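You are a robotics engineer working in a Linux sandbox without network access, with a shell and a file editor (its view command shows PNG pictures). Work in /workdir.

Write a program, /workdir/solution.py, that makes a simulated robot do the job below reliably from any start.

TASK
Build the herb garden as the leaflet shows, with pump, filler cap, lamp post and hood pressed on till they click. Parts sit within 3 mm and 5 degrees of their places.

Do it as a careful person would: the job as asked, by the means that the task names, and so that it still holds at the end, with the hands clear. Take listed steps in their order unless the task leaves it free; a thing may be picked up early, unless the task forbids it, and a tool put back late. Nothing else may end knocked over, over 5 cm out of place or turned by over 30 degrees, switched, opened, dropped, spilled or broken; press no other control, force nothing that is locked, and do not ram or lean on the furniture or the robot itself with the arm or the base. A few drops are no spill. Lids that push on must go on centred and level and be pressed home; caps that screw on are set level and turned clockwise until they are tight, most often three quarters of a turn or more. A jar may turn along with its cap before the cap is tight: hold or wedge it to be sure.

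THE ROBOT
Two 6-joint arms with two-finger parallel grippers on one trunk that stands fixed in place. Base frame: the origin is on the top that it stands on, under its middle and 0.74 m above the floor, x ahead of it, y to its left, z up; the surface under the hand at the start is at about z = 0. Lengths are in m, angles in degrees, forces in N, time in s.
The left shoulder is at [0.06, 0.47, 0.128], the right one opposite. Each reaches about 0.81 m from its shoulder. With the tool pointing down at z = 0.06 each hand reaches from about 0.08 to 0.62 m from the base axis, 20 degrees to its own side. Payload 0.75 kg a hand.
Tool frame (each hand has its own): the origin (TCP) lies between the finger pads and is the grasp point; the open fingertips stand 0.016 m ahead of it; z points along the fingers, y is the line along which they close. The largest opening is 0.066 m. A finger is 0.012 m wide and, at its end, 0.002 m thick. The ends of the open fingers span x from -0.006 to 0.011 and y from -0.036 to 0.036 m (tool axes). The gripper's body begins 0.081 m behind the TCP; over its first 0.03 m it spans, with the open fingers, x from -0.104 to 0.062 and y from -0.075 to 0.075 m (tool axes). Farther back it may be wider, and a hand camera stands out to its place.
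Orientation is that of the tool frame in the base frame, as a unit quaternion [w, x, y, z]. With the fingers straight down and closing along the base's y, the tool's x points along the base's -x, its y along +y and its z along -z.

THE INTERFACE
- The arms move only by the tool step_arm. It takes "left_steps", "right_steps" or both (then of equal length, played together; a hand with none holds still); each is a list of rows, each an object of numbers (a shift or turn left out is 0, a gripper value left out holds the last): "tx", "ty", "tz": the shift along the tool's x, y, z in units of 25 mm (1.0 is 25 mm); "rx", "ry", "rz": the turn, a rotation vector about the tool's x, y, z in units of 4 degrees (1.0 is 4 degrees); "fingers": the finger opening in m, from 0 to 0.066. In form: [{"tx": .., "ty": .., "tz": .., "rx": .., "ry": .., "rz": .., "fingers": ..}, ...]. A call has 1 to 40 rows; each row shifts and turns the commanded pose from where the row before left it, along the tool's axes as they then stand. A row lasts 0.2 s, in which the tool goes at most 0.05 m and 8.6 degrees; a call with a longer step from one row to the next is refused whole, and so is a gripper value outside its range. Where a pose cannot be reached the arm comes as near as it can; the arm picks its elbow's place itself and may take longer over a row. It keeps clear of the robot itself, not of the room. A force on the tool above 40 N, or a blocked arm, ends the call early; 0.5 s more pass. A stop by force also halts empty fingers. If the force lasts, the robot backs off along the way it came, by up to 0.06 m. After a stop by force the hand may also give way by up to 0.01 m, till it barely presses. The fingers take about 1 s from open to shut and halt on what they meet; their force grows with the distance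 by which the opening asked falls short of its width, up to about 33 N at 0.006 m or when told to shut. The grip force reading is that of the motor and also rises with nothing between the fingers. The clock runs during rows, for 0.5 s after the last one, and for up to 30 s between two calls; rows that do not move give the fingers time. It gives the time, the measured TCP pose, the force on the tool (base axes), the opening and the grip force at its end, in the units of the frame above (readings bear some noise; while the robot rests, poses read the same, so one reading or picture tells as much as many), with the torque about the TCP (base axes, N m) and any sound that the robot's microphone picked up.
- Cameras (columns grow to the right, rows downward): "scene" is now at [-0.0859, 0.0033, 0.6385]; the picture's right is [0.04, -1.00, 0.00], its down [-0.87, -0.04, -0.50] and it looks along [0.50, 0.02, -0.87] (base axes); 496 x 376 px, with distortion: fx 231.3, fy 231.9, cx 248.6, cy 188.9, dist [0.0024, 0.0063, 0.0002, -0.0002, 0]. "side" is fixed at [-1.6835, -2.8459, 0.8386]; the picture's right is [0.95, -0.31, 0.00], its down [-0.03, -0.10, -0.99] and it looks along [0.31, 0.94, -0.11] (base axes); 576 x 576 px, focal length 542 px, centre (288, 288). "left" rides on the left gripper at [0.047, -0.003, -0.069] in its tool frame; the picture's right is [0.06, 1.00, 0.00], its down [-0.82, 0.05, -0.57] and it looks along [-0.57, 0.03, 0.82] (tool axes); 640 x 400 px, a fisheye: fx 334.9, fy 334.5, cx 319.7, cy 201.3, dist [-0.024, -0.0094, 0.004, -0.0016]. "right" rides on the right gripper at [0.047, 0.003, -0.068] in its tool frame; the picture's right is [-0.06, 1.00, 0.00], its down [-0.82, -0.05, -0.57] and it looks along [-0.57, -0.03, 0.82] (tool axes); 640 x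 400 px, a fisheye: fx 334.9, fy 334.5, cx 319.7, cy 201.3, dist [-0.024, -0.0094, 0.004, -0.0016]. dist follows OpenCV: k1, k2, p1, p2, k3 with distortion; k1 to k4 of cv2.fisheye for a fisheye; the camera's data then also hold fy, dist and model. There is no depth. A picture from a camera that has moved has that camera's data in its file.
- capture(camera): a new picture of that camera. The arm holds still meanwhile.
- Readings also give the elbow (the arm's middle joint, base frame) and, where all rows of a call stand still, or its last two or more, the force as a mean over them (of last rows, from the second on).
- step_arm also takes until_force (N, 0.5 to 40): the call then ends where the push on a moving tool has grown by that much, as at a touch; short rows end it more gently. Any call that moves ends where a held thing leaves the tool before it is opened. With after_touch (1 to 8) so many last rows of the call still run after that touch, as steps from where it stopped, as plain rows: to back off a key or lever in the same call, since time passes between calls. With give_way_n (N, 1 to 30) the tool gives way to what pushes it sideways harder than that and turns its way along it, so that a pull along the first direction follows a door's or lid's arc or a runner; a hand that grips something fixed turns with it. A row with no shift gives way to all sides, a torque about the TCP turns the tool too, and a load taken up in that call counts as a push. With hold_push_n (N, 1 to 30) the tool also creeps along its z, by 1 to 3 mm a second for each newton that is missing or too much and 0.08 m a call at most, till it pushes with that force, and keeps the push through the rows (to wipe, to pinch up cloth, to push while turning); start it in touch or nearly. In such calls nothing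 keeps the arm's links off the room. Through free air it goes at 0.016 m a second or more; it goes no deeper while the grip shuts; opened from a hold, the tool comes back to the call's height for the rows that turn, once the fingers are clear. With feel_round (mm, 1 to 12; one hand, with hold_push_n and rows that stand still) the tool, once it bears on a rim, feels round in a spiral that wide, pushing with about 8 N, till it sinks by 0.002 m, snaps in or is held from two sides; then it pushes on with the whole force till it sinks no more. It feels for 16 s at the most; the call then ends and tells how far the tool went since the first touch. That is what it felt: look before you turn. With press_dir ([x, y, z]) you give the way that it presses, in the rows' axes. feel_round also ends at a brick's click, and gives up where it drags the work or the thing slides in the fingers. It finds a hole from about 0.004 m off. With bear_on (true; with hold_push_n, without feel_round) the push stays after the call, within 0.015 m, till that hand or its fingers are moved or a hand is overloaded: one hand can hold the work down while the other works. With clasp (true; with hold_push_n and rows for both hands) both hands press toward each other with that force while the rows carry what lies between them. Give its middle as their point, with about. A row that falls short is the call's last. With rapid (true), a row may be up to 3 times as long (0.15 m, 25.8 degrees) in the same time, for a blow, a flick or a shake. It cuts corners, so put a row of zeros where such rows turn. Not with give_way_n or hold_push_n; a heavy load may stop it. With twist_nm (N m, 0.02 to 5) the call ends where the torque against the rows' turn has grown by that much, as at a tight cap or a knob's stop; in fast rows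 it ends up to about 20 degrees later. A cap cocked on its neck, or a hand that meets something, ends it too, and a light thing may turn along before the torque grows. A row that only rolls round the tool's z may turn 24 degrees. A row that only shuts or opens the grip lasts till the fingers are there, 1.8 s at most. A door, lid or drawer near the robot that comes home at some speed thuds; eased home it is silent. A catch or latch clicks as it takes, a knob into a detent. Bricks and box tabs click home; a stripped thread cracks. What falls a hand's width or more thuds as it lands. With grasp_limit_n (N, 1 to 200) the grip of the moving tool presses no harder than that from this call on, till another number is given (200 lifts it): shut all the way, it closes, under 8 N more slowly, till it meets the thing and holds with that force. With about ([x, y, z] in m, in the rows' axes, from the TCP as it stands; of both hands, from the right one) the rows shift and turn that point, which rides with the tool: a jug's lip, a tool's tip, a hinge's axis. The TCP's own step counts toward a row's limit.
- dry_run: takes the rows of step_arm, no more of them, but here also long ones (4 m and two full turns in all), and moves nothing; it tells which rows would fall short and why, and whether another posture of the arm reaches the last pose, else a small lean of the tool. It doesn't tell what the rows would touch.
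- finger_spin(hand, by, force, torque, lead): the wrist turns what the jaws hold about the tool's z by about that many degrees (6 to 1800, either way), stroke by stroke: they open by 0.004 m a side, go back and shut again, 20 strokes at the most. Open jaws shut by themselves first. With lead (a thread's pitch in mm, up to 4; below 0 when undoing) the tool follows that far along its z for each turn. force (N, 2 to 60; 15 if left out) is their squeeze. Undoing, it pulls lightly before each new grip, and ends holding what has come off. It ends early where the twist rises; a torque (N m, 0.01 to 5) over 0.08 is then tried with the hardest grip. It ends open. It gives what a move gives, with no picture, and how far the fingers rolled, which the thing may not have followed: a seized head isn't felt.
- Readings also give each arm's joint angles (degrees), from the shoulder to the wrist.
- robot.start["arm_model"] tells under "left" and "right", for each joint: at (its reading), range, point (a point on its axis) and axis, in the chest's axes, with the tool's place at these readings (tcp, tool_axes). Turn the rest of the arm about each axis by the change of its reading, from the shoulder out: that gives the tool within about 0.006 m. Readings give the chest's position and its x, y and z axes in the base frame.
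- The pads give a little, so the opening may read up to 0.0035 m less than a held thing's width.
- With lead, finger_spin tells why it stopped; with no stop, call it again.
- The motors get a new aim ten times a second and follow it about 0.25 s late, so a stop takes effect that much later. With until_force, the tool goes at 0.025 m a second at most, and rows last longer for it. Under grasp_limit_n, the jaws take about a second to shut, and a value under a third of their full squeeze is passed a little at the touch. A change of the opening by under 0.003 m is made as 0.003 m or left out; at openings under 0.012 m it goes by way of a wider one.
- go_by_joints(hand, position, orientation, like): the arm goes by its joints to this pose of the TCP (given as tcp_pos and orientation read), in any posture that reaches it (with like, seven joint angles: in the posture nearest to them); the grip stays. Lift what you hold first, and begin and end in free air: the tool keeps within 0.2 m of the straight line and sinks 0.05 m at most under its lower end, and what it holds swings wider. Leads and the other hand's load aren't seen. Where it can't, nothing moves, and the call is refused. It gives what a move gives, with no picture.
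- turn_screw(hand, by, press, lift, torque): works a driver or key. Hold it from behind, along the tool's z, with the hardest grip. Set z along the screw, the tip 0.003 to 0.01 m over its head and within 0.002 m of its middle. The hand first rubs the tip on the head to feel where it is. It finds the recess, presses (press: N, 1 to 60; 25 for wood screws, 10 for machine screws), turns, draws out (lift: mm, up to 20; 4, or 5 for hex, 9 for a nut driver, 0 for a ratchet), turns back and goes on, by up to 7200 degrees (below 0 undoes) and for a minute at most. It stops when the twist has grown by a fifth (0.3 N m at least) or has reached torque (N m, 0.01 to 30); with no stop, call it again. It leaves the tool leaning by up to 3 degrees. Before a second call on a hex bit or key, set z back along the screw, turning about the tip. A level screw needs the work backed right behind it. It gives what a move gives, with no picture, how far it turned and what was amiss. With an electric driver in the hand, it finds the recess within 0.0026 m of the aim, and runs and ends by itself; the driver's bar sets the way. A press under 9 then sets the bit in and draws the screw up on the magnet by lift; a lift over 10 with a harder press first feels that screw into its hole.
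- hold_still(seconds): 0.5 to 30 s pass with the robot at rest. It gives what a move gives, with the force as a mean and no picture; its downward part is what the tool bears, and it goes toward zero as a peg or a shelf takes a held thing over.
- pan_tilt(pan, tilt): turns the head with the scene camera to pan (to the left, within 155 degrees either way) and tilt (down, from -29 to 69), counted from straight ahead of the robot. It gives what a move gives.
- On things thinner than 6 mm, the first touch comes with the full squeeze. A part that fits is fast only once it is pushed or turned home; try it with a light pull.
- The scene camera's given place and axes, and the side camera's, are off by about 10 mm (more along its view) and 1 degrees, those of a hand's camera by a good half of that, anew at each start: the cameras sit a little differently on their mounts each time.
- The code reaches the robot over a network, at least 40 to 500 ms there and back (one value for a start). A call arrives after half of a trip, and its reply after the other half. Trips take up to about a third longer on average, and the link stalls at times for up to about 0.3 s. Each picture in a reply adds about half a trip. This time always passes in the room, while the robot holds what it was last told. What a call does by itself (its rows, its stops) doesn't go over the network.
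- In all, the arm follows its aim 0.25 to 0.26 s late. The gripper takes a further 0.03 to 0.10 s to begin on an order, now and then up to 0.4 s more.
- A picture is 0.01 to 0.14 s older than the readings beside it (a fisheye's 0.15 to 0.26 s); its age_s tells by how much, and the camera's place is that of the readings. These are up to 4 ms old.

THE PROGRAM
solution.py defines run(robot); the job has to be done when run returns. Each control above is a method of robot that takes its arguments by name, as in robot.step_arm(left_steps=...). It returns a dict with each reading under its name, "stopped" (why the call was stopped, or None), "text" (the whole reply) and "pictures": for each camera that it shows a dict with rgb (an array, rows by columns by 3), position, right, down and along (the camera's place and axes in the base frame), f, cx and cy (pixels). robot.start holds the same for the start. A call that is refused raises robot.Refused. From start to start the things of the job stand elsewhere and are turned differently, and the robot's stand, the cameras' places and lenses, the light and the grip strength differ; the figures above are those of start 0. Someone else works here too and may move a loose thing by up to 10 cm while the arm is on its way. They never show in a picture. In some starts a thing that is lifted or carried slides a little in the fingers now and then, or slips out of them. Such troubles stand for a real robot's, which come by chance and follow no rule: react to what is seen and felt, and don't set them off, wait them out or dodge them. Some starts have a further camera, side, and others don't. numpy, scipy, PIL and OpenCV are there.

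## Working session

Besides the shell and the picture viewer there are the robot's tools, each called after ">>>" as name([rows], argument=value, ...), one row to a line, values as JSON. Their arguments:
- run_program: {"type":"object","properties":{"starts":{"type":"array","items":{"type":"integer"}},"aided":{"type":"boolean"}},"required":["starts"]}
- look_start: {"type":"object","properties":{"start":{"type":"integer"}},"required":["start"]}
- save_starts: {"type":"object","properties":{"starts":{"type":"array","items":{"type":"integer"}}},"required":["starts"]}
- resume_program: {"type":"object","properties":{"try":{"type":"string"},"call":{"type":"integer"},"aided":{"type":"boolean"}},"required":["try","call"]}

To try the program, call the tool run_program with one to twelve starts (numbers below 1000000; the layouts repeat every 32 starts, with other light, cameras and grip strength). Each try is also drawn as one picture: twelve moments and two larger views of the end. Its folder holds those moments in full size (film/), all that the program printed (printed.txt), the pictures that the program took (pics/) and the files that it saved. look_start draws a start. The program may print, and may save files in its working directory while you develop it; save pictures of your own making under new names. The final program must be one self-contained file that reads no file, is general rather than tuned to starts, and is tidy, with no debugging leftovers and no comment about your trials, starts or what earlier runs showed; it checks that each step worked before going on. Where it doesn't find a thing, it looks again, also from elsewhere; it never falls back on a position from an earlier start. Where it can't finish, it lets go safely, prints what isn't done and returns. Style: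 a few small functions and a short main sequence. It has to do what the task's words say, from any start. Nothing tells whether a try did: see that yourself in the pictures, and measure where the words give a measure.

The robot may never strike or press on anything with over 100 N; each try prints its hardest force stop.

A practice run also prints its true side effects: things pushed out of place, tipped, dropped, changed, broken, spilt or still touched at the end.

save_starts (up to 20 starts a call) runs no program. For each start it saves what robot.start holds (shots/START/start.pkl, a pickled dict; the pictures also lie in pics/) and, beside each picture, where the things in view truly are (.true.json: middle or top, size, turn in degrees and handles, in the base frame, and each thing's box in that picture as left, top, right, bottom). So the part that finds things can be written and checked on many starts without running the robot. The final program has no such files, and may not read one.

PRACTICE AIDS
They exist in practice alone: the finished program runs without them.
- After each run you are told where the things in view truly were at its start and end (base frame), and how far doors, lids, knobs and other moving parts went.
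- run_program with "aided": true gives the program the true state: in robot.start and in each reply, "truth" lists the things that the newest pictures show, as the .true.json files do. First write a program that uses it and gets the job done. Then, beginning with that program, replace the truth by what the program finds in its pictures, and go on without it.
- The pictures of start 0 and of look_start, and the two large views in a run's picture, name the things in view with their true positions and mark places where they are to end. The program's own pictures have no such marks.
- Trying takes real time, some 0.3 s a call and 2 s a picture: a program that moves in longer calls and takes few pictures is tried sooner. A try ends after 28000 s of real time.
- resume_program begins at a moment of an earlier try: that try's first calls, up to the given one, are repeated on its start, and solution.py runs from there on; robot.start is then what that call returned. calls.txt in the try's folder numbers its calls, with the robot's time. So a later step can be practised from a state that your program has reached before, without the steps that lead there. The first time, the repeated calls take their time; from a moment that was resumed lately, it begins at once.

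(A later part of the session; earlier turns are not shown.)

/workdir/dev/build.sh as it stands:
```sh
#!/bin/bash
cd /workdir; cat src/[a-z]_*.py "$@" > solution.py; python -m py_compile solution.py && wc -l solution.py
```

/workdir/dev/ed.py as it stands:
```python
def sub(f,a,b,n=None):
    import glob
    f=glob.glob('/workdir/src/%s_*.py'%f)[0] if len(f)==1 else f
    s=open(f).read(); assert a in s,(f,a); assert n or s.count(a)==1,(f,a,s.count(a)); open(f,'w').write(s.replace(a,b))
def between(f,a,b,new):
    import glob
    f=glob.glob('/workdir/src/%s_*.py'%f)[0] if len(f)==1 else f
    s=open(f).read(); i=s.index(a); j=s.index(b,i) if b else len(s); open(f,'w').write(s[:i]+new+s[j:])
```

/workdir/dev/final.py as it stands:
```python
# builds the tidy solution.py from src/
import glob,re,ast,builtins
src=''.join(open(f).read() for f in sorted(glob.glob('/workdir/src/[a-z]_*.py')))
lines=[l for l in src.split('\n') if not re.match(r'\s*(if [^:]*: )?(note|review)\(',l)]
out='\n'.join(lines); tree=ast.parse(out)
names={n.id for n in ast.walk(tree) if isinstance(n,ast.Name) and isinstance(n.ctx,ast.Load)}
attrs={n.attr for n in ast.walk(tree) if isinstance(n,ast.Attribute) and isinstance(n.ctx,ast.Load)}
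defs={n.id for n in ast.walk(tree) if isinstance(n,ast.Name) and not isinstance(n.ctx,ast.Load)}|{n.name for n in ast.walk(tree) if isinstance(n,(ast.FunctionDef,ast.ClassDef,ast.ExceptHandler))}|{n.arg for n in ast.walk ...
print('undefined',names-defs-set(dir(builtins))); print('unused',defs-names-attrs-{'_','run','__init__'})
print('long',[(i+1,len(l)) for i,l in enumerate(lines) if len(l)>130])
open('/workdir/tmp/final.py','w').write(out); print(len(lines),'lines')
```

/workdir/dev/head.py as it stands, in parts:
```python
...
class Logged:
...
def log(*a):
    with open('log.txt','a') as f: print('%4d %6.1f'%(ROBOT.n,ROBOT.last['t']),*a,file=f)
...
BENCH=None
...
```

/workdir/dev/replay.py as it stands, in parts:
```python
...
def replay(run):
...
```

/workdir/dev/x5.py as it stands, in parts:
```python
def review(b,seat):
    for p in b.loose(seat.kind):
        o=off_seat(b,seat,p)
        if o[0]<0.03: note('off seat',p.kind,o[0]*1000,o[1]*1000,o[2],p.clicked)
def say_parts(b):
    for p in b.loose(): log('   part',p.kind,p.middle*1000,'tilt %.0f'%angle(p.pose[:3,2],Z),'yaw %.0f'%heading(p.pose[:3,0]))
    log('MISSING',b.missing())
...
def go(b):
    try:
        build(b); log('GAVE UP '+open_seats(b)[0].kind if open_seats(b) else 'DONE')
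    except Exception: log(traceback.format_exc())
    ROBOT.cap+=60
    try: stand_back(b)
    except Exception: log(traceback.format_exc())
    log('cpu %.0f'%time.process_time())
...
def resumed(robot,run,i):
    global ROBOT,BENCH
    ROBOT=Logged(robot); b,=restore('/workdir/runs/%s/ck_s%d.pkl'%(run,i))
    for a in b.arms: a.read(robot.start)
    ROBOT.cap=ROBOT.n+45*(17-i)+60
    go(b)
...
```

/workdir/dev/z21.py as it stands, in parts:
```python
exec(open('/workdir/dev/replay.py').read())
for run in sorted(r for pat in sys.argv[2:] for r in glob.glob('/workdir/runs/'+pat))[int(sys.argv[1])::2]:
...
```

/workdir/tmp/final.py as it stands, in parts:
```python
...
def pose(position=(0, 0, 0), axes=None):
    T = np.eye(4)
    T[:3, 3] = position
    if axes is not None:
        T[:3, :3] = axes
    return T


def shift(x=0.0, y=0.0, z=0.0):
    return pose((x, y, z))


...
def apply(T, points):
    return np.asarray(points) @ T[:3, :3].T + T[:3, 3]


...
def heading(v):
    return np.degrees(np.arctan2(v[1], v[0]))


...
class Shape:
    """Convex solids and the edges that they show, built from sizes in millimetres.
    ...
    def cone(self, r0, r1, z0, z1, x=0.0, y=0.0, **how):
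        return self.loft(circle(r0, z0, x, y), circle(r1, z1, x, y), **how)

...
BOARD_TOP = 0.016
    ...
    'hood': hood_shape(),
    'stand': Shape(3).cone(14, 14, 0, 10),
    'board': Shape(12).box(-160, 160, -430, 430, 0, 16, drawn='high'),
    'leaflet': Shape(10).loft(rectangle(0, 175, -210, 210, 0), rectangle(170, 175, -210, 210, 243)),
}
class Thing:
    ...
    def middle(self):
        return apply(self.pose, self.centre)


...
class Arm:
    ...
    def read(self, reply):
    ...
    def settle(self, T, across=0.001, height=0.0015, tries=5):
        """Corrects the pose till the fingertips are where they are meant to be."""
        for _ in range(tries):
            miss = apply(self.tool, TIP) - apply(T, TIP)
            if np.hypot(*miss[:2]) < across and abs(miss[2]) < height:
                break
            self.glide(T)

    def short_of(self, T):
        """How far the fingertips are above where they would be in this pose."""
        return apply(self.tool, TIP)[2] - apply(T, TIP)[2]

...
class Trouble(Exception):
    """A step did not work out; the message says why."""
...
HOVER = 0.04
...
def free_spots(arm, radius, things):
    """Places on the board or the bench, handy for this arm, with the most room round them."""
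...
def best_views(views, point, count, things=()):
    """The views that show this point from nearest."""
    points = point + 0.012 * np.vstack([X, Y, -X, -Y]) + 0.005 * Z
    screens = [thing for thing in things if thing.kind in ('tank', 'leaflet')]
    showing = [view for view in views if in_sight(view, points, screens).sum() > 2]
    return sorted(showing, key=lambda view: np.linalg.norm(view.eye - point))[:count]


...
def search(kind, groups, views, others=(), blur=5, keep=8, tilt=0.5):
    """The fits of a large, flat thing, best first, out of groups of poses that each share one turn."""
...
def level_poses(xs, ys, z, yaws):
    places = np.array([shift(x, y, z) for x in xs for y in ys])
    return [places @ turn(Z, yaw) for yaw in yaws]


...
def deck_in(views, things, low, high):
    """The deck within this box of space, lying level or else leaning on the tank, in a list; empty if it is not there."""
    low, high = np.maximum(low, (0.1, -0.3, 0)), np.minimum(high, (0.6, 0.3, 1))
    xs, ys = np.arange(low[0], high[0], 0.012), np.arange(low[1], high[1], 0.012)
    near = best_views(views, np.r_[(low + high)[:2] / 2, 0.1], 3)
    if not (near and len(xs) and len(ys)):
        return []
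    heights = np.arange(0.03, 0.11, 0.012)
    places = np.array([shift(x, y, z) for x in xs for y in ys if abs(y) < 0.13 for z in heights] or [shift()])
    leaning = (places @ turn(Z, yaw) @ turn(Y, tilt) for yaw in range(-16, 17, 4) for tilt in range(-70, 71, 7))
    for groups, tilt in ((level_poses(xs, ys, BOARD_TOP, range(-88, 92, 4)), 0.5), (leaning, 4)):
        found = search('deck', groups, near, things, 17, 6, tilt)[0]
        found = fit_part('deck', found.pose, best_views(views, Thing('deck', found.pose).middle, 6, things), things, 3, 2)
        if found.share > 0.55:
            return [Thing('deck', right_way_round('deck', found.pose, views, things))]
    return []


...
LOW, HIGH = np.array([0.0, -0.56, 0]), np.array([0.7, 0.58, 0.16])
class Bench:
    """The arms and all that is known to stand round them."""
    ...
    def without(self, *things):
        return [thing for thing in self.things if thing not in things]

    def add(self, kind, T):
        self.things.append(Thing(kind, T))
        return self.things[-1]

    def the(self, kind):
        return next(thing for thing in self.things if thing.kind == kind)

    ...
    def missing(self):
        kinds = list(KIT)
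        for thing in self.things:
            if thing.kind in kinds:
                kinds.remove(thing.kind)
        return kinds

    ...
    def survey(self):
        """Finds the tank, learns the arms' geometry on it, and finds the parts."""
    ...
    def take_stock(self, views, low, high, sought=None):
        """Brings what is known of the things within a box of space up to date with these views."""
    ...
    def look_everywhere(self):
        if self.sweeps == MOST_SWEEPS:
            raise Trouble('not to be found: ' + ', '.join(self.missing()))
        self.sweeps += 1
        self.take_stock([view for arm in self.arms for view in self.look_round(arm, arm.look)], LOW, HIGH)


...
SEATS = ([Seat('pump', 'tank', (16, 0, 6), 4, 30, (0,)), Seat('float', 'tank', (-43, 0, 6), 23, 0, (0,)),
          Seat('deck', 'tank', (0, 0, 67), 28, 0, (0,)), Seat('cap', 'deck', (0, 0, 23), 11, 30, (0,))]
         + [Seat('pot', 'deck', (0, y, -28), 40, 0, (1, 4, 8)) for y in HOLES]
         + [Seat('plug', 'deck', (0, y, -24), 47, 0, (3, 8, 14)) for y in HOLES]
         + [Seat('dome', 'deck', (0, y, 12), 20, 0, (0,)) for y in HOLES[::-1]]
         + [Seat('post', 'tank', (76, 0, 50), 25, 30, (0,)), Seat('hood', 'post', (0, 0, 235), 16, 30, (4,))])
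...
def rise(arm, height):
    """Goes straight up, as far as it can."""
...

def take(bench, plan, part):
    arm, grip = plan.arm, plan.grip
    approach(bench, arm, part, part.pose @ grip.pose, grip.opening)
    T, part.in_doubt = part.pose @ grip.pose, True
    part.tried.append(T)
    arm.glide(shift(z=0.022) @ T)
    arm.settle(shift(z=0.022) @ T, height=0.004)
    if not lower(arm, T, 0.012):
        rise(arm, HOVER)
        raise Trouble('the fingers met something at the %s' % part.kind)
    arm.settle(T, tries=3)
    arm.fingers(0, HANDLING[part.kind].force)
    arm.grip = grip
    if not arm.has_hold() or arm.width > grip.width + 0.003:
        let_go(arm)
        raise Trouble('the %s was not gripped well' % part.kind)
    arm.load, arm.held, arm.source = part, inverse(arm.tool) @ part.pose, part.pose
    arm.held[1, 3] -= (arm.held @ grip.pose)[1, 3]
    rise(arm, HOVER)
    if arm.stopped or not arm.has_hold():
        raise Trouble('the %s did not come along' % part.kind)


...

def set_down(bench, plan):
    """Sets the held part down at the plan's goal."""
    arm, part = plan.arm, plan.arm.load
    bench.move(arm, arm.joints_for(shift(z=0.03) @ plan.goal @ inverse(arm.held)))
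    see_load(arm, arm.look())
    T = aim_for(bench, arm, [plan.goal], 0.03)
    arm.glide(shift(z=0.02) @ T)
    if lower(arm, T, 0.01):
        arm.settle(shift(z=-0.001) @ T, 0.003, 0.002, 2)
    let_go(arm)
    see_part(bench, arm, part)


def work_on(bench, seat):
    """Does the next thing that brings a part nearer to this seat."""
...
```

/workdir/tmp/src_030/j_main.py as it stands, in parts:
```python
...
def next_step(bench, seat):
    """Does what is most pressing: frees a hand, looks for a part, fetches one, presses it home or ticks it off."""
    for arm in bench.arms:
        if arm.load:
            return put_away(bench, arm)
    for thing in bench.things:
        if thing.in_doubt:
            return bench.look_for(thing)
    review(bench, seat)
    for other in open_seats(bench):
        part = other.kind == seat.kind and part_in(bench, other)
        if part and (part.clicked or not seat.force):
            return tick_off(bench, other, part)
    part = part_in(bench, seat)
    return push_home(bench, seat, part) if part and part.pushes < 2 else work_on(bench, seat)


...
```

```bash
cd /workdir && cat > tmp/e.py <<'EOF'
exec(open('/workdir/dev/ed.py').read())
sub('g',"near = best_views(views, np.r_[(low + high)[:2] / 2, 0.1], 3)","near = best_views(views, np.r_[(low + high)[:2] / 2, 0.1], 9)")
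sub('g',"""    for groups, tilt in ((level_poses(xs, ys, BOARD_TOP, range(-88, 92, 4)), 0.5), (leaning, 4)):
        found = search('deck', groups, near, things, 17, 6, tilt)[0]
""","""    level = level_poses(xs, ys, BOARD_TOP, range(-88, 92, 4))
    for groups, first, tilt in [(level, k, 0.5) for k in range(0, len(near), 3)] + [(leaning, 0, 4)]:
        found = search('deck', groups, near[first:first + 3], things, 17, 6, tilt)[0]
""")
sub('j',"""    review(bench, seat)
""","""    if bench.missing() and not bench.sweeps:
        return bench.look_everywhere()
    review(bench, seat)
""")
sub('i','''def set_down(bench, plan):
    """Sets the held part down at the plan's goal."""''','''def set_down(bench, plan, wary=False):
    """Sets the held part down at the plan's goal. If wary, it keeps hold where something unseen takes up that spot."""''')
sub('i',"""        arm.settle(shift(z=-0.001) @ T, 0.003, 0.002, 2)
""","""        arm.settle(shift(z=-0.001) @ T, 0.003, 0.002, 2)
    elif wary and arm.short_of(T) > 0.01:
        bench.add('taken spot', shift(*part.middle[:2], apply(plan.goal, part.shape.skin)[:, 2].min()))
        rise(arm, HOVER)
        raise Trouble('something is in the way of the %s' % part.kind)
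""")
sub('i',"""            take(bench, plan, part)
            return set_down(bench, plan)""","""            take(bench, plan, part)
            return set_down(bench, plan, wary=True)""")
sub('d',"""    'stand': Shape(3).cone(14, 14, 0, 10),
""","""    'stand': Shape(3).cone(14, 14, 0, 10),
    'taken spot': Shape(3).cone(20, 20, -0.5, 0.6, drawn=''),
""")
EOF
python tmp/e.py && diff -r tmp/src_030 src; python dev/final.py
cat > dev/z23.py <<'EOF'
exec(open('/workdir/dev/replay.py').read())
for run in sys.argv[1:]:
    b,views=replay(glob.glob('/workdir/runs/'+run)[0]); t0=time.time()
    b.take_stock(views,LOW,HIGH-0.05*Z); print(run,'missing',b.missing(),[(apply(b.W,t.middle)*1000,round(heading(t.pose[:3,0]))) for t in b.things if t.kind=='deck'],round(time.time()-t0))
    p=b.the('pump'); things=b.without(p); print(np.array(free_spots(b.arms[0],p.radius,things))*1000)
    s=free_spots(b.arms[0],p.radius,things)[0]; b.add('taken spot',pose(s+0.0005*Z)); print(np.array(free_spots(b.arms[0],p.radius,b.without(p)))*1000)
    b.take_stock(views,LOW,HIGH-0.05*Z); print('again: missing',b.missing())
EOF
export OMP_NUM_THREADS=1 OPENBLAS_NUM_THREADS=1
python dev/z23.py 032_start231 > tmp/d0.txt 2>&1 & python dev/z23.py 032_start230 > tmp/d1.txt 2>&1; wait; cat tmp/d0.txt tmp/d1.txt; cat dev/x5.py dev/aid.py
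```

```text
diff -r tmp/src_030/d_parts.py src/d_parts.py
51a52
>     'taken spot': Shape(3).cone(20, 20, -0.5, 0.6, drawn=''),
diff -r tmp/src_030/g_find.py src/g_find.py
341c341
<     near = best_views(views, np.r_[(low + high)[:2] / 2, 0.1], 3)
---
>     near = best_views(views, np.r_[(low + high)[:2] / 2, 0.1], 9)
347,348c347,349
<     for groups, tilt in ((level_poses(xs, ys, BOARD_TOP, range(-88, 92, 4)), 0.5), (leaning, 4)):
<         found = search('deck', groups, near, things, 17, 6, tilt)[0]
---
>     level = level_poses(xs, ys, BOARD_TOP, range(-88, 92, 4))
>     for groups, first, tilt in [(level, k, 0.5) for k in range(0, len(near), 3)] + [(leaning, 0, 4)]:
>         found = search('deck', groups, near[first:first + 3], things, 17, 6, tilt)[0]
diff -r tmp/src_030/i_work.py src/i_work.py
258,259c258,259
< def set_down(bench, plan):
<     """Sets the held part down at the plan's goal."""
---
> def set_down(bench, plan, wary=False):
>     """Sets the held part down at the plan's goal. If wary, it keeps hold where something unseen takes up that spot."""
266a267,270
>     elif wary and arm.short_of(T) > 0.01:
>         bench.add('taken spot', shift(*part.middle[:2], apply(plan.goal, part.shape.skin)[:, 2].min()))
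>         rise(arm, HOVER)
>         raise Trouble('something is in the way of the %s' % part.kind)
297c301
<             return set_down(bench, plan)
---
>             return set_down(bench, plan, wary=True)
diff -r tmp/src_030/j_main.py src/j_main.py
38a39,40
>     if bench.missing() and not bench.sweeps:
>         return bench.look_everywhere()
undefined set()
unused {None}
long []
1930 lines
032_start231 missing [] [(array([439.65,  49.06,  32.59]), 0)] 55
[[555. 440.   0.]
 [555. 380.   0.]
 [600. 410.   0.]
 [285. 320.  16.]
 [330. 245.  16.]]
[[285. 320.  16.]
 [570. 365.   0.]
 [330. 245.  16.]
 [615. 395.   0.]
 [615. 470.   0.]]
again: missing []
032_start230 missing [] [(array([439.6 ,  -0.93,  32.8 ]), 1)] 53
[[540. 455.   0.]
 [450. 485.   0.]
 [600. 470.   0.]
 [240. 335.  16.]
 [330. 215.  16.]]
[[450. 485.   0.]
 [240. 335.  16.]
 [615. 470.   0.]
 [330. 215.  16.]
 [255. 485.   0.]]
again: missing []
def review(b,seat):
    for p in b.loose(seat.kind):
        o=off_seat(b,seat,p)
        if o[0]<0.03: note('off seat',p.kind,o[0]*1000,o[1]*1000,o[2],p.clicked)
def say_parts(b):
    for p in b.loose(): log('   part',p.kind,p.middle*1000,'tilt %.0f'%angle(p.pose[:3,2],Z),'yaw %.0f'%heading(p.pose[:3,0]))
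    log('MISSING',b.missing())
_next_step=next_step
def next_step(b,seat):
    _next_step(b,seat)
    if seat not in open_seats(b): checkpoint('s%d'%SEATS.index(seat))
def go(b):
    try:
        build(b); log('GAVE UP '+open_seats(b)[0].kind if open_seats(b) else 'DONE')
    except Exception: log(traceback.format_exc())
    ROBOT.cap+=60
    try: stand_back(b)
    except Exception: log(traceback.format_exc())
    log('cpu %.0f'%time.process_time())
def fresh(robot):
    global ROBOT,BENCH
    ROBOT=Logged(robot); BENCH=b=Bench(ROBOT)
    try: b.survey()
    except Exception: return log(traceback.format_exc())
    say_parts(b); checkpoint('s-1'); go(b)
def resumed(robot,run,i):
    global ROBOT,BENCH
    ROBOT=Logged(robot); b,=restore('/workdir/runs/%s/ck_s%d.pkl'%(run,i))
    for a in b.arms: a.read(robot.start)
    ROBOT.cap=ROBOT.n+45*(17-i)+60
    go(b)
run=fresh
KINDS={'level float':'float','pot deck':'deck','net pot':'pot','seed plug':'plug','seedling dome':'dome','water pump':'pump','filler cap':'cap','lamp post':'post','lamp hood':'hood'}
HALF={'float':44,'deck':17,'pot':25.5,'plug':29,'dome':20,'pump':23,'cap':7,'post':125,'hood':11}
def true_pose(t):
    k=KINDS[t['name']]
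    T=pose(t['centre'])@turn(Z,t['yaw'])@turn(X,t['tilt'])
    if k in('pump','deck'): T=T@turn(Z,90)
    return k,T@shift(z=-HALF[k]/1000)
def aided_bench(robot):
    global ROBOT,BENCH
    ROBOT=Logged(robot); BENCH=b=Bench(ROBOT)
    f=truth_of('level float')[0]['centre']
    b.tank=b.add('tank',shift(f[0]-0.1553,f[1]-0.300,BOARD_TOP))
    b.board=b.add('board',b.tank.pose@shift(0.0902,-0.0053,-BOARD_TOP)); b.add('leaflet',shift(0.52,b.tank.pose[1,3],0))
    for t in ROBOT.truth: b.add(*true_pose(t))
    b.add('post',shift(0.2195,b.tank.pose[1,3]-0.275,0.028)@turn(Y,90))
    return b
def say_truth(part,label=''):
    c=[(np.linalg.norm(np.array(t['centre'])-part.middle),t) for t in ROBOT.truth if KINDS.get(t['name'])==part.kind]
    if c:
        t=min(c,key=lambda x:x[0])[1]; log('   truth',label,part.kind,'rel tank',(np.array(t['centre'])-BENCH.tank.pose[:3,3])*1000,'foot',(t['foot_top_z'][0]-BOARD_TOP)*1000,'yaw',t['yaw'],'tilt',t['tilt'],'belief-truth',(apply(part.pose,[0,0,HALF[part.kind]/1000])-t['centre'])*1000)
def miss(arm,T): return (apply(arm.tool,TIP)-apply(T,TIP))*1000
```

```bash
cd /workdir && cat > dev/x9.py <<'EOF'
def run(robot):
    global ROBOT,BENCH
    ROBOT=Logged(robot); BENCH=b=Bench(ROBOT); b.survey(); say_parts(b)
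    b.things.remove(b.the('deck'))
    if b.the('tank').pose[1,3]>0.025: b.sweeps=1; log('wary test')
    del SEATS[1:]
    go(b); log('MISSING',b.missing())
EOF
dev/build.sh dev/head.py dev/aid.py dev/x5.py dev/x9.py
```

```text
2058 solution.py
```

>>> run_program(starts=[231,230], aided=true)

```text
start 231: the program ran to its end; ended at 663 s after 263 calls; force stops 0; side effects: none; picture: runs/033_start231/film.png
truly, at the start (base frame, m): level float middle [0.411, 0.349, 0.06], turned -90.0 degrees; pot deck middle [0.44, 0.049, 0.033], turned -90.0 degrees; net pot middle [0.159, 0.209, 0.019], turned 86.0 degrees; seed plug middle [0.272, 0.51, 0.013], turned 20.0 degrees; seedling dome middle [0.223, -0.161, 0.036], turned -90.0 degrees; net pot middle [0.466, 0.376, 0.042], turned 58.0 degrees; seed plug middle [0.191, 0.524, 0.013], turned 180.0 degrees; seedling dome middle [0.305, -0.161, 0.036], turned -90.0 degrees; net pot middle [0.256, 0.246, 0.042], turned 168.0 degrees; seed plug middle [0.33, 0.424, 0.045], turned -99.0 degrees; seedling dome middle [0.387, -0.161, 0.036], turned -90.0 degrees; net pot middle [0.272, 0.416, 0.042], turned 9.0 degrees; seed plug middle [0.381, 0.447, 0.045], turned 89.0 degrees; seedling dome middle [0.469, -0.161, 0.036], turned -90.0 degrees; water pump middle [0.348, 0.362, 0.031], turned 146.0 degrees; filler cap middle [0.406, 0.279, 0.023], turned 90.0 degrees
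truly, at the end (base frame, m): level float middle [0.411, 0.349, 0.06], turned -90.0 degrees; pot deck middle [0.443, 0.044, 0.033], turned -90.0 degrees; net pot middle [0.159, 0.209, 0.019], turned 86.0 degrees; seed plug middle [0.272, 0.51, 0.013], turned 20.0 degrees; seedling dome middle [0.223, -0.161, 0.036], turned -90.0 degrees; net pot middle [0.466, 0.376, 0.042], turned 58.0 degrees; seed plug middle [0.191, 0.524, 0.013], turned 180.0 degrees; seedling dome middle [0.305, -0.161, 0.036], turned -90.0 degrees; net pot middle [0.256, 0.246, 0.042], turned 168.0 degrees; seed plug middle [0.33, 0.424, 0.045], turned -99.0 degrees; seedling dome middle [0.387, -0.161, 0.036], turned -90.0 degrees; net pot middle [0.272, 0.416, 0.042], turned 9.0 degrees; seed plug middle [0.381, 0.447, 0.045], turned 89.0 degrees; seedling dome middle [0.469, -0.161, 0.036], turned -90.0 degrees; water pump middle [0.271, 0.049, 0.045], turned -90.0 degrees; filler cap middle [0.406, 0.279, 0.023], turned 90.0 degrees
Trying again: something is in the way of the pump
Trying again: something is in the way of the pump

start 230: the program ran to its end; ended at 435 s after 170 calls; force stops 0; side effects: none; picture: runs/033_start230/film.png
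truly, at the start (base frame, m): level float middle [0.411, 0.299, 0.06], turned -90.0 degrees; pot deck middle [0.44, -0.001, 0.033], turned -90.0 degrees; net pot middle [0.236, 0.219, 0.042], turned -90.0 degrees; seed plug middle [0.19, 0.394, 0.045], turned -180.0 degrees; seedling dome middle [0.223, -0.211, 0.036], turned -90.0 degrees; net pot middle [0.303, 0.399, 0.042], turned -160.0 degrees; seed plug middle [0.146, 0.233, 0.013], turned -95.0 degrees; seedling dome middle [0.305, -0.211, 0.036], turned -90.0 degrees; net pot middle [0.318, 0.266, 0.042], turned 17.0 degrees; seed plug middle [0.363, 0.423, 0.045], turned -91.0 degrees; seedling dome middle [0.387, -0.211, 0.036], turned -90.0 degrees; net pot middle [0.604, 0.343, 0.026], turned -19.0 degrees; seed plug middle [0.379, 0.246, 0.045], turned -102.0 degrees; seedling dome middle [0.469, -0.211, 0.036], turned -90.0 degrees; water pump middle [0.467, 0.193, 0.031], turned 3.0 degrees; filler cap middle [0.436, 0.367, 0.023], turned -35.0 degrees
truly, at the end (base frame, m): level float middle [0.411, 0.299, 0.06], turned -90.0 degrees; pot deck middle [0.44, -0.001, 0.033], turned -90.0 degrees; net pot middle [0.236, 0.219, 0.042], turned -90.0 degrees; seed plug middle [0.19, 0.394, 0.045], turned -180.0 degrees; seedling dome middle [0.223, -0.211, 0.036], turned -90.0 degrees; net pot middle [0.303, 0.399, 0.042], turned -160.0 degrees; seed plug middle [0.146, 0.233, 0.013], turned -95.0 degrees; seedling dome middle [0.305, -0.211, 0.036], turned -90.0 degrees; net pot middle [0.318, 0.266, 0.042], turned 17.0 degrees; seed plug middle [0.363, 0.423, 0.045], turned -91.0 degrees; seedling dome middle [0.387, -0.211, 0.036], turned -90.0 degrees; net pot middle [0.604, 0.343, 0.026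], turned -19.0 degrees; seed plug middle [0.379, 0.246, 0.045], turned -102.0 degrees; seedling dome middle [0.469, -0.211, 0.036], turned -90.0 degrees; water pump middle [0.271, -0.001, 0.045], turned -90.0 degrees; filler cap middle [0.436, 0.367, 0.023], turned -35.0 degrees
```

```bash
cd /workdir && python dev/final.py && cp tmp/final.py solution.py; for s in 231 230; do echo == $s; grep -vE " cand | stock | part |>>|press|post\?" runs/033_start$s/log.txt | cut -c1-170 | head -70; done
```

```text
undefined set()
unused {None}
long []
1930 lines
== 231
  67  160.1 garden tank 0.88 2302 [ 0.13 -0.04 -0.22 -0.02  0.   -0.02]
  67  160.1 deck? 0.17 1657 [ 342.57 -299.69   11.1     0.71   -1.     74.47]
  67  160.1 deck? 0.91 1387 [441.31  41.19  15.61  -0.08   0.11  -0.36]
  67  160.1 MISSING []
  67  160.1 wary test
  67  160.1 ===== rest pump from [351.15 354.5   30.42] tilt 89.31 left 1.52 tilt 90.0 [471.47 177.93  31.5 ] leans 15.7 15.0
  70  197.5 see pump 0.96 140 [ 0.46  0.34 -0.35]
  72  201.8 lower 10.95 [-0.03  0.67 10.84] [1.  0.8 1.3] None
  73  203.7 lower 0.0 [ 0.48  0.31 -0.26] [-0.1 -0.3  1.9] None
  74  205.1 gripped 38.9 40.0 [ 0.02  0.86 -1.18]
  77  211.8 load pump 0.82 126 [-0.61  0.11  0.06 -0.29  0.58 -0.66]
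  79  216.0 lower 9.58 [ 0.44  0.38 10.58] [ 1.  -1.6  6.3] None
  80  217.8 lower 0.0 [ 1.29 -0.23  9.87] [-0.6  1.1 19.7] None
  83  221.7 see pump 0.83 155 [-0.18 -0.22  6.55]
  83  221.7 ===== rest pump from [465.57 199.31  41.18] tilt 89.38 left 1.94 tilt 0.0 [375.  200.   16.5] leans 44.39 45.0
  85  227.5 see pump 0.89 139 [ 0.27 -1.52  1.41]
  88  233.2 lower 11.14 [-0.15  0.4  11.56] [0.5 0.6 2.9] None
  89  235.0 lower 0.0 [-0.    0.1   0.62] [ 0.  -0.8  1.4] None
  90  236.5 gripped 38.9 40.0 [-0.08 -0.28 -0.07]
  93  245.8 load pump 0.73 123 [-0.92  0.01  0.73 -2.17  0.8  -1.47]
  95  250.1 lower 9.67 [-0.65 -0.19  9.38] [ 1.5 -0.2  0.8] None
  96  251.9 lower 0.0 [ 0.18 -2.23  8.68] [-0.9  2.5 11.6] None
  99  255.8 see pump 0.09 160 [-2.29  2.34 -0.04]
 112  280.1 garden tank 0.76 1053 [-0.24  0.02  0.87 -0.05 -0.07 -0.02]
 112  280.1 deck? 0.45 722 [441.06 102.3   15.95  -0.01   0.25  -0.21]
 112  280.1 deck? 0.45 722 [441.06 102.33  15.94  -0.03   0.24  -0.21]
 112  280.1 deck? 0.44 334 [483.97  79.43  38.49  -1.87  61.95  -2.54]
 112  280.1 look_for pump 6 ['deck']
 112  280.1 ===== rest pump from [343.91 188.67  31.63] tilt 89.97 left 1.39 tilt 90.0 [471.47 177.93  31.5 ] leans 15.03 15.0
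 115  306.1 see pump 0.69 147 [ 0.46  0.22 -1.22]
 117  310.3 lower 11.17 [-0.56  0.75 10.9 ] [ 1.  -0.6  0.6] None
 118  312.2 lower 0.0 [-0.35  0.64 -0.31] [ 0.9 -0.9  1.4] None
 119  314.1 gripped 38.9 40.0 [-0.22  0.92 -0.82]
 122  321.3 load pump 0.81 128 [-0.9  -0.01  0.27 -1.48  1.05 -0.69]
 124  325.3 lower 13.36 [ 0.07  0.42 13.  ] [ 0.  -0.1  1. ] None
 125  327.1 lower 6.68 [ 0.61 -0.16 10.22] [ 1.6 -1.  14.2] None
 126  328.9 lower 0.0 [ 1.1  -0.47  9.99] [-0.1  0.3 18.1] None
 129  332.7 see pump 0.77 155 [ 0.03 -0.68  8.45]
 129  332.7 ===== rest pump from [466.12 198.97  41.52] tilt 89.22 left 1.93 tilt 0.0 [375.  200.   16.5] leans 44.23 45.0
 131  338.9 see pump 0.9 135 [ 0.35 -1.1   1.18]
 134  344.7 lower 11.0 [ 0.48  0.22 10.9 ] [ 0.1 -0.7  1.2] None
 135  346.5 lower 0.0 [-0.76  0.09 -0.88] [-0.4 -0.7  0. ] None
 136  347.9 gripped 38.9 40.0 [-0.63 -0.24 -1.5 ]
 139  357.2 load pump 0.68 127 [-2.06 -0.37  1.79 -1.6   0.02 -1.13]
 141  361.3 lower 13.61 [-0.35  0.05 13.45] [ 0.2  0.6 -0.1] None
 142  363.1 lower 6.81 [-0.72 -0.44  9.59] [-0.6  0.6  5.6] None
 143  364.9 lower 0.0 [-0.15 -1.64  9.58] [-3.5  3.2 13.1] None
 146  368.7 see pump 0.07 160 [-2.46  2.99 -0.09]
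 159  393.4 garden tank 0.76 1055 [ 0.1  -0.06  0.15 -0.06 -0.04  0.03]
 159  393.4 deck? 0.46 723 [441.57 101.5   16.     0.05   0.03  -0.26]
 159  393.4 deck? 0.46 723 [441.57 101.51  16.01   0.05   0.03  -0.27]
 159  393.4 deck? 0.33 406 [508.61  70.55  20.89   0.8   49.58   1.69]
 159  393.4 look_for pump 6 ['deck']
 159  393.4 ===== rest pump from [343.65 189.46  31.58] tilt 90.09 left 1.37 tilt 90.0 [471.47 177.93  31.5 ] leans 0.21 0.0
 162  416.7 see pump 0.94 50 [ 0.67  0.23 -1.17]
 164  421.0 lower 10.4 [ 0.   -0.72 11.28] [ 0.1 -0.1  1.2] None
 165  422.8 lower 0.0 [ 0.33  0.22 -0.21] [ 0.6 -0.1  1.8] None
 166  424.6 gripped 38.9 40.0 [-0.56  0.93 -1.75]
 169  431.8 load pump 0.85 115 [-0.46  0.15  0.66 -0.29  0.01  0.25]
 171  435.8 lower 13.38 [-0.13  0.46 14.12] [ 0.2 -0.6  0.6] None
 172  437.6 lower 6.69 [ 0.05 -0.6  10.27] [0.1 0.4 9.6] None
 173  439.5 lower 0.0 [ 1.94 -1.92 10.06] [-0.1  0.6 19. ] None
 174  441.9 TROUBLE something is in the way of the pump
 176  443.9 load pump 0.8 117 [ 0.   -0.07 -0.02 -0.3  -0.19 -0.71]
 178  448.4 load pump 0.89 115 [-0.01  0.09 -0.19  0.39  0.22  0.36]
 180  452.5 lower 14.0 [-0.76 -0.22 13.61] [ 0.1 -0.6  0. ] None
 181  454.3 lower 7.0 [ 0.69 -0.74 10.34] [-0.5  2.1 11.1] None
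 182  456.1 lower 0.0 [ 2.63 -2.17  9.85] [-1.7  2.3 18.9] None
 185  459.9 see pump 0.17 154 [-1.65 -0.89  0.62]
 198  484.4 garden tank 0.81 1443 [-0.67  0.3   0.08 -0.01  0.16  0.1 ]
== 230
  63  150.2 garden tank 0.9 2215 [ 0.01 -0.13 -0.29 -0.03 -0.01 -0.  ]
  63  150.2 deck? 0.88 1580 [441.38  16.43  15.8   -0.05   0.1    0.91]
  63  150.2 MISSING []
  89  242.2 route 0.01 2
 122  322.4 garden tank 0.82 2392 [ 0.28  0.04  0.33  0.06 -0.03  0.02]
 122  322.4 deck? 0.83 1490 [442.61  16.54  15.87   0.12  -1.4    0.86]
 122  322.4 ===== rest pump from [467.53 211.42  29.98] tilt 90.12 left 3.42 tilt 0.0 [540.  455.    0.5] leans 36.12 54.0
 126  344.9 see pump 0.99 98 [-1.83  0.01  1.5 ]
 128  349.3 lower 10.51 [-0.13 -0.02  9.47] [1.  0.4 1.3] None
 129  351.1 lower 0.0 [ 0.33  0.38 -0.56] [ 0.  -0.2  1.6] None
 130  352.5 gripped 38.8 40.0 [ 0.53  0.53 -1.19]
 133  361.8 load pump 0.94 78 [ 0.18  0.09  0.53 -0.14  0.21  0.06]
 135  366.1 lower 9.82 [ 0.08 -0.31  9.9 ] [ 0.2 -1.6  1.1] None
 136  367.9 lower 0.0 [ 0.62 -0.29  2.58] [ 0.  -1.   2.7] None
 141  375.6 see pump 0.82 113 [ 0.46  0.2  -0.26]
 141  375.6 ===== pump 0 drop 0.0 from [542.   454.62  25.43] tilt 0.4 left 0.8 leans 0.4 0.05
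 143  381.4 see pump 0.82 160 [-1.35  0.43 -1.56]
 147  388.5 lower 11.09 [ 0.46 -1.31 10.87] [ 0.4 -0.5  1. ] None
 148  390.2 lower 0.0 [ 0.47 -0.5  -0.24] [0.5 0.  1.2] None
 149  392.2 gripped 38.8 40.0 [ 0.2  -0.45 -0.48]
 152  402.0 load pump 0.78 130 [ 0.03  0.14 -0.22  0.05  0.3  -0.1 ]
 152  402.0 base tank 0.61 107 [-0.69  0.2  -0.    0.    0.   -0.04]
 153  404.4 above [-0.16  0.51  9.05]
 154  404.4 load pump 0.74 130 [-0.04 -0.03  0.12  0.21  0.53  0.02]
 154  404.4 base tank 0.62 117 [-0.84 -0.04  0.   -0.   -0.01 -0.19]
 160  413.3 above [ 0.5  -0.85  9.94]
 161  415.1 lower 4.97 [-0.43 -0.51  4.36] [ 1.5 -3.6 -0.1] None
 162  416.9 lower 0.0 [0.05 0.24 0.49] [0.3 0.1 2.7] None
 163  418.3 lower 0.0 [ 0.25 -0.15  0.48] [-2.7  7.8  2.6] None
 169  426.3 see pump 0.77 140 [ 0.41  0.06 -0.71]
 169  426.3 off seat pump 0.41 -0.71 1.09 True
 169  426.3 CHECKPOINT s0
 169  426.3 DONE
 170  435.2 cpu 68
 170  435.2 MISSING []
```

```bash
cd /workdir && python - <<'EOF'
exec(open('/workdir/dev/ed.py').read())
sub('i',"elif wary and arm.short_of(T) > 0.01:","elif wary and arm.short_of(T) > 0.008:")
EOF
python dev/final.py && cp tmp/final.py solution.py && cp solution.py tmp/solution_034.py && python -m py_compile solution.py && diff tmp/solution_030.py solution.py
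```

```text
undefined set()
unused {None}
long []
1930 lines
443a444
>     'taken spot': Shape(3).cone(20, 20, -0.5, 0.6, drawn=''),
1330c1331
<     near = best_views(views, np.r_[(low + high)[:2] / 2, 0.1], 3)
---
>     near = best_views(views, np.r_[(low + high)[:2] / 2, 0.1], 9)
1336,1337c1337,1339
<     for groups, tilt in ((level_poses(xs, ys, BOARD_TOP, range(-88, 92, 4)), 0.5), (leaning, 4)):
<         found = search('deck', groups, near, things, 17, 6, tilt)[0]
---
>     level = level_poses(xs, ys, BOARD_TOP, range(-88, 92, 4))
>     for groups, first, tilt in [(level, k, 0.5) for k in range(0, len(near), 3)] + [(leaning, 0, 4)]:
>         found = search('deck', groups, near[first:first + 3], things, 17, 6, tilt)[0]
1792,1793c1794,1795
< def set_down(bench, plan):
<     """Sets the held part down at the plan's goal."""
---
> def set_down(bench, plan, wary=False):
>     """Sets the held part down at the plan's goal. If wary, it keeps hold where something unseen takes up that spot."""
1800a1803,1806
>     elif wary and arm.short_of(T) > 0.008:
>         bench.add('taken spot', shift(*part.middle[:2], apply(plan.goal, part.shape.skin)[:, 2].min()))
>         rise(arm, HOVER)
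>         raise Trouble('something is in the way of the %s' % part.kind)
1829c1835
<             return set_down(bench, plan)
---
>             return set_down(bench, plan, wary=True)
1869a1876,1877
>     if bench.missing() and not bench.sweeps:
>         return bench.look_everywhere()
```

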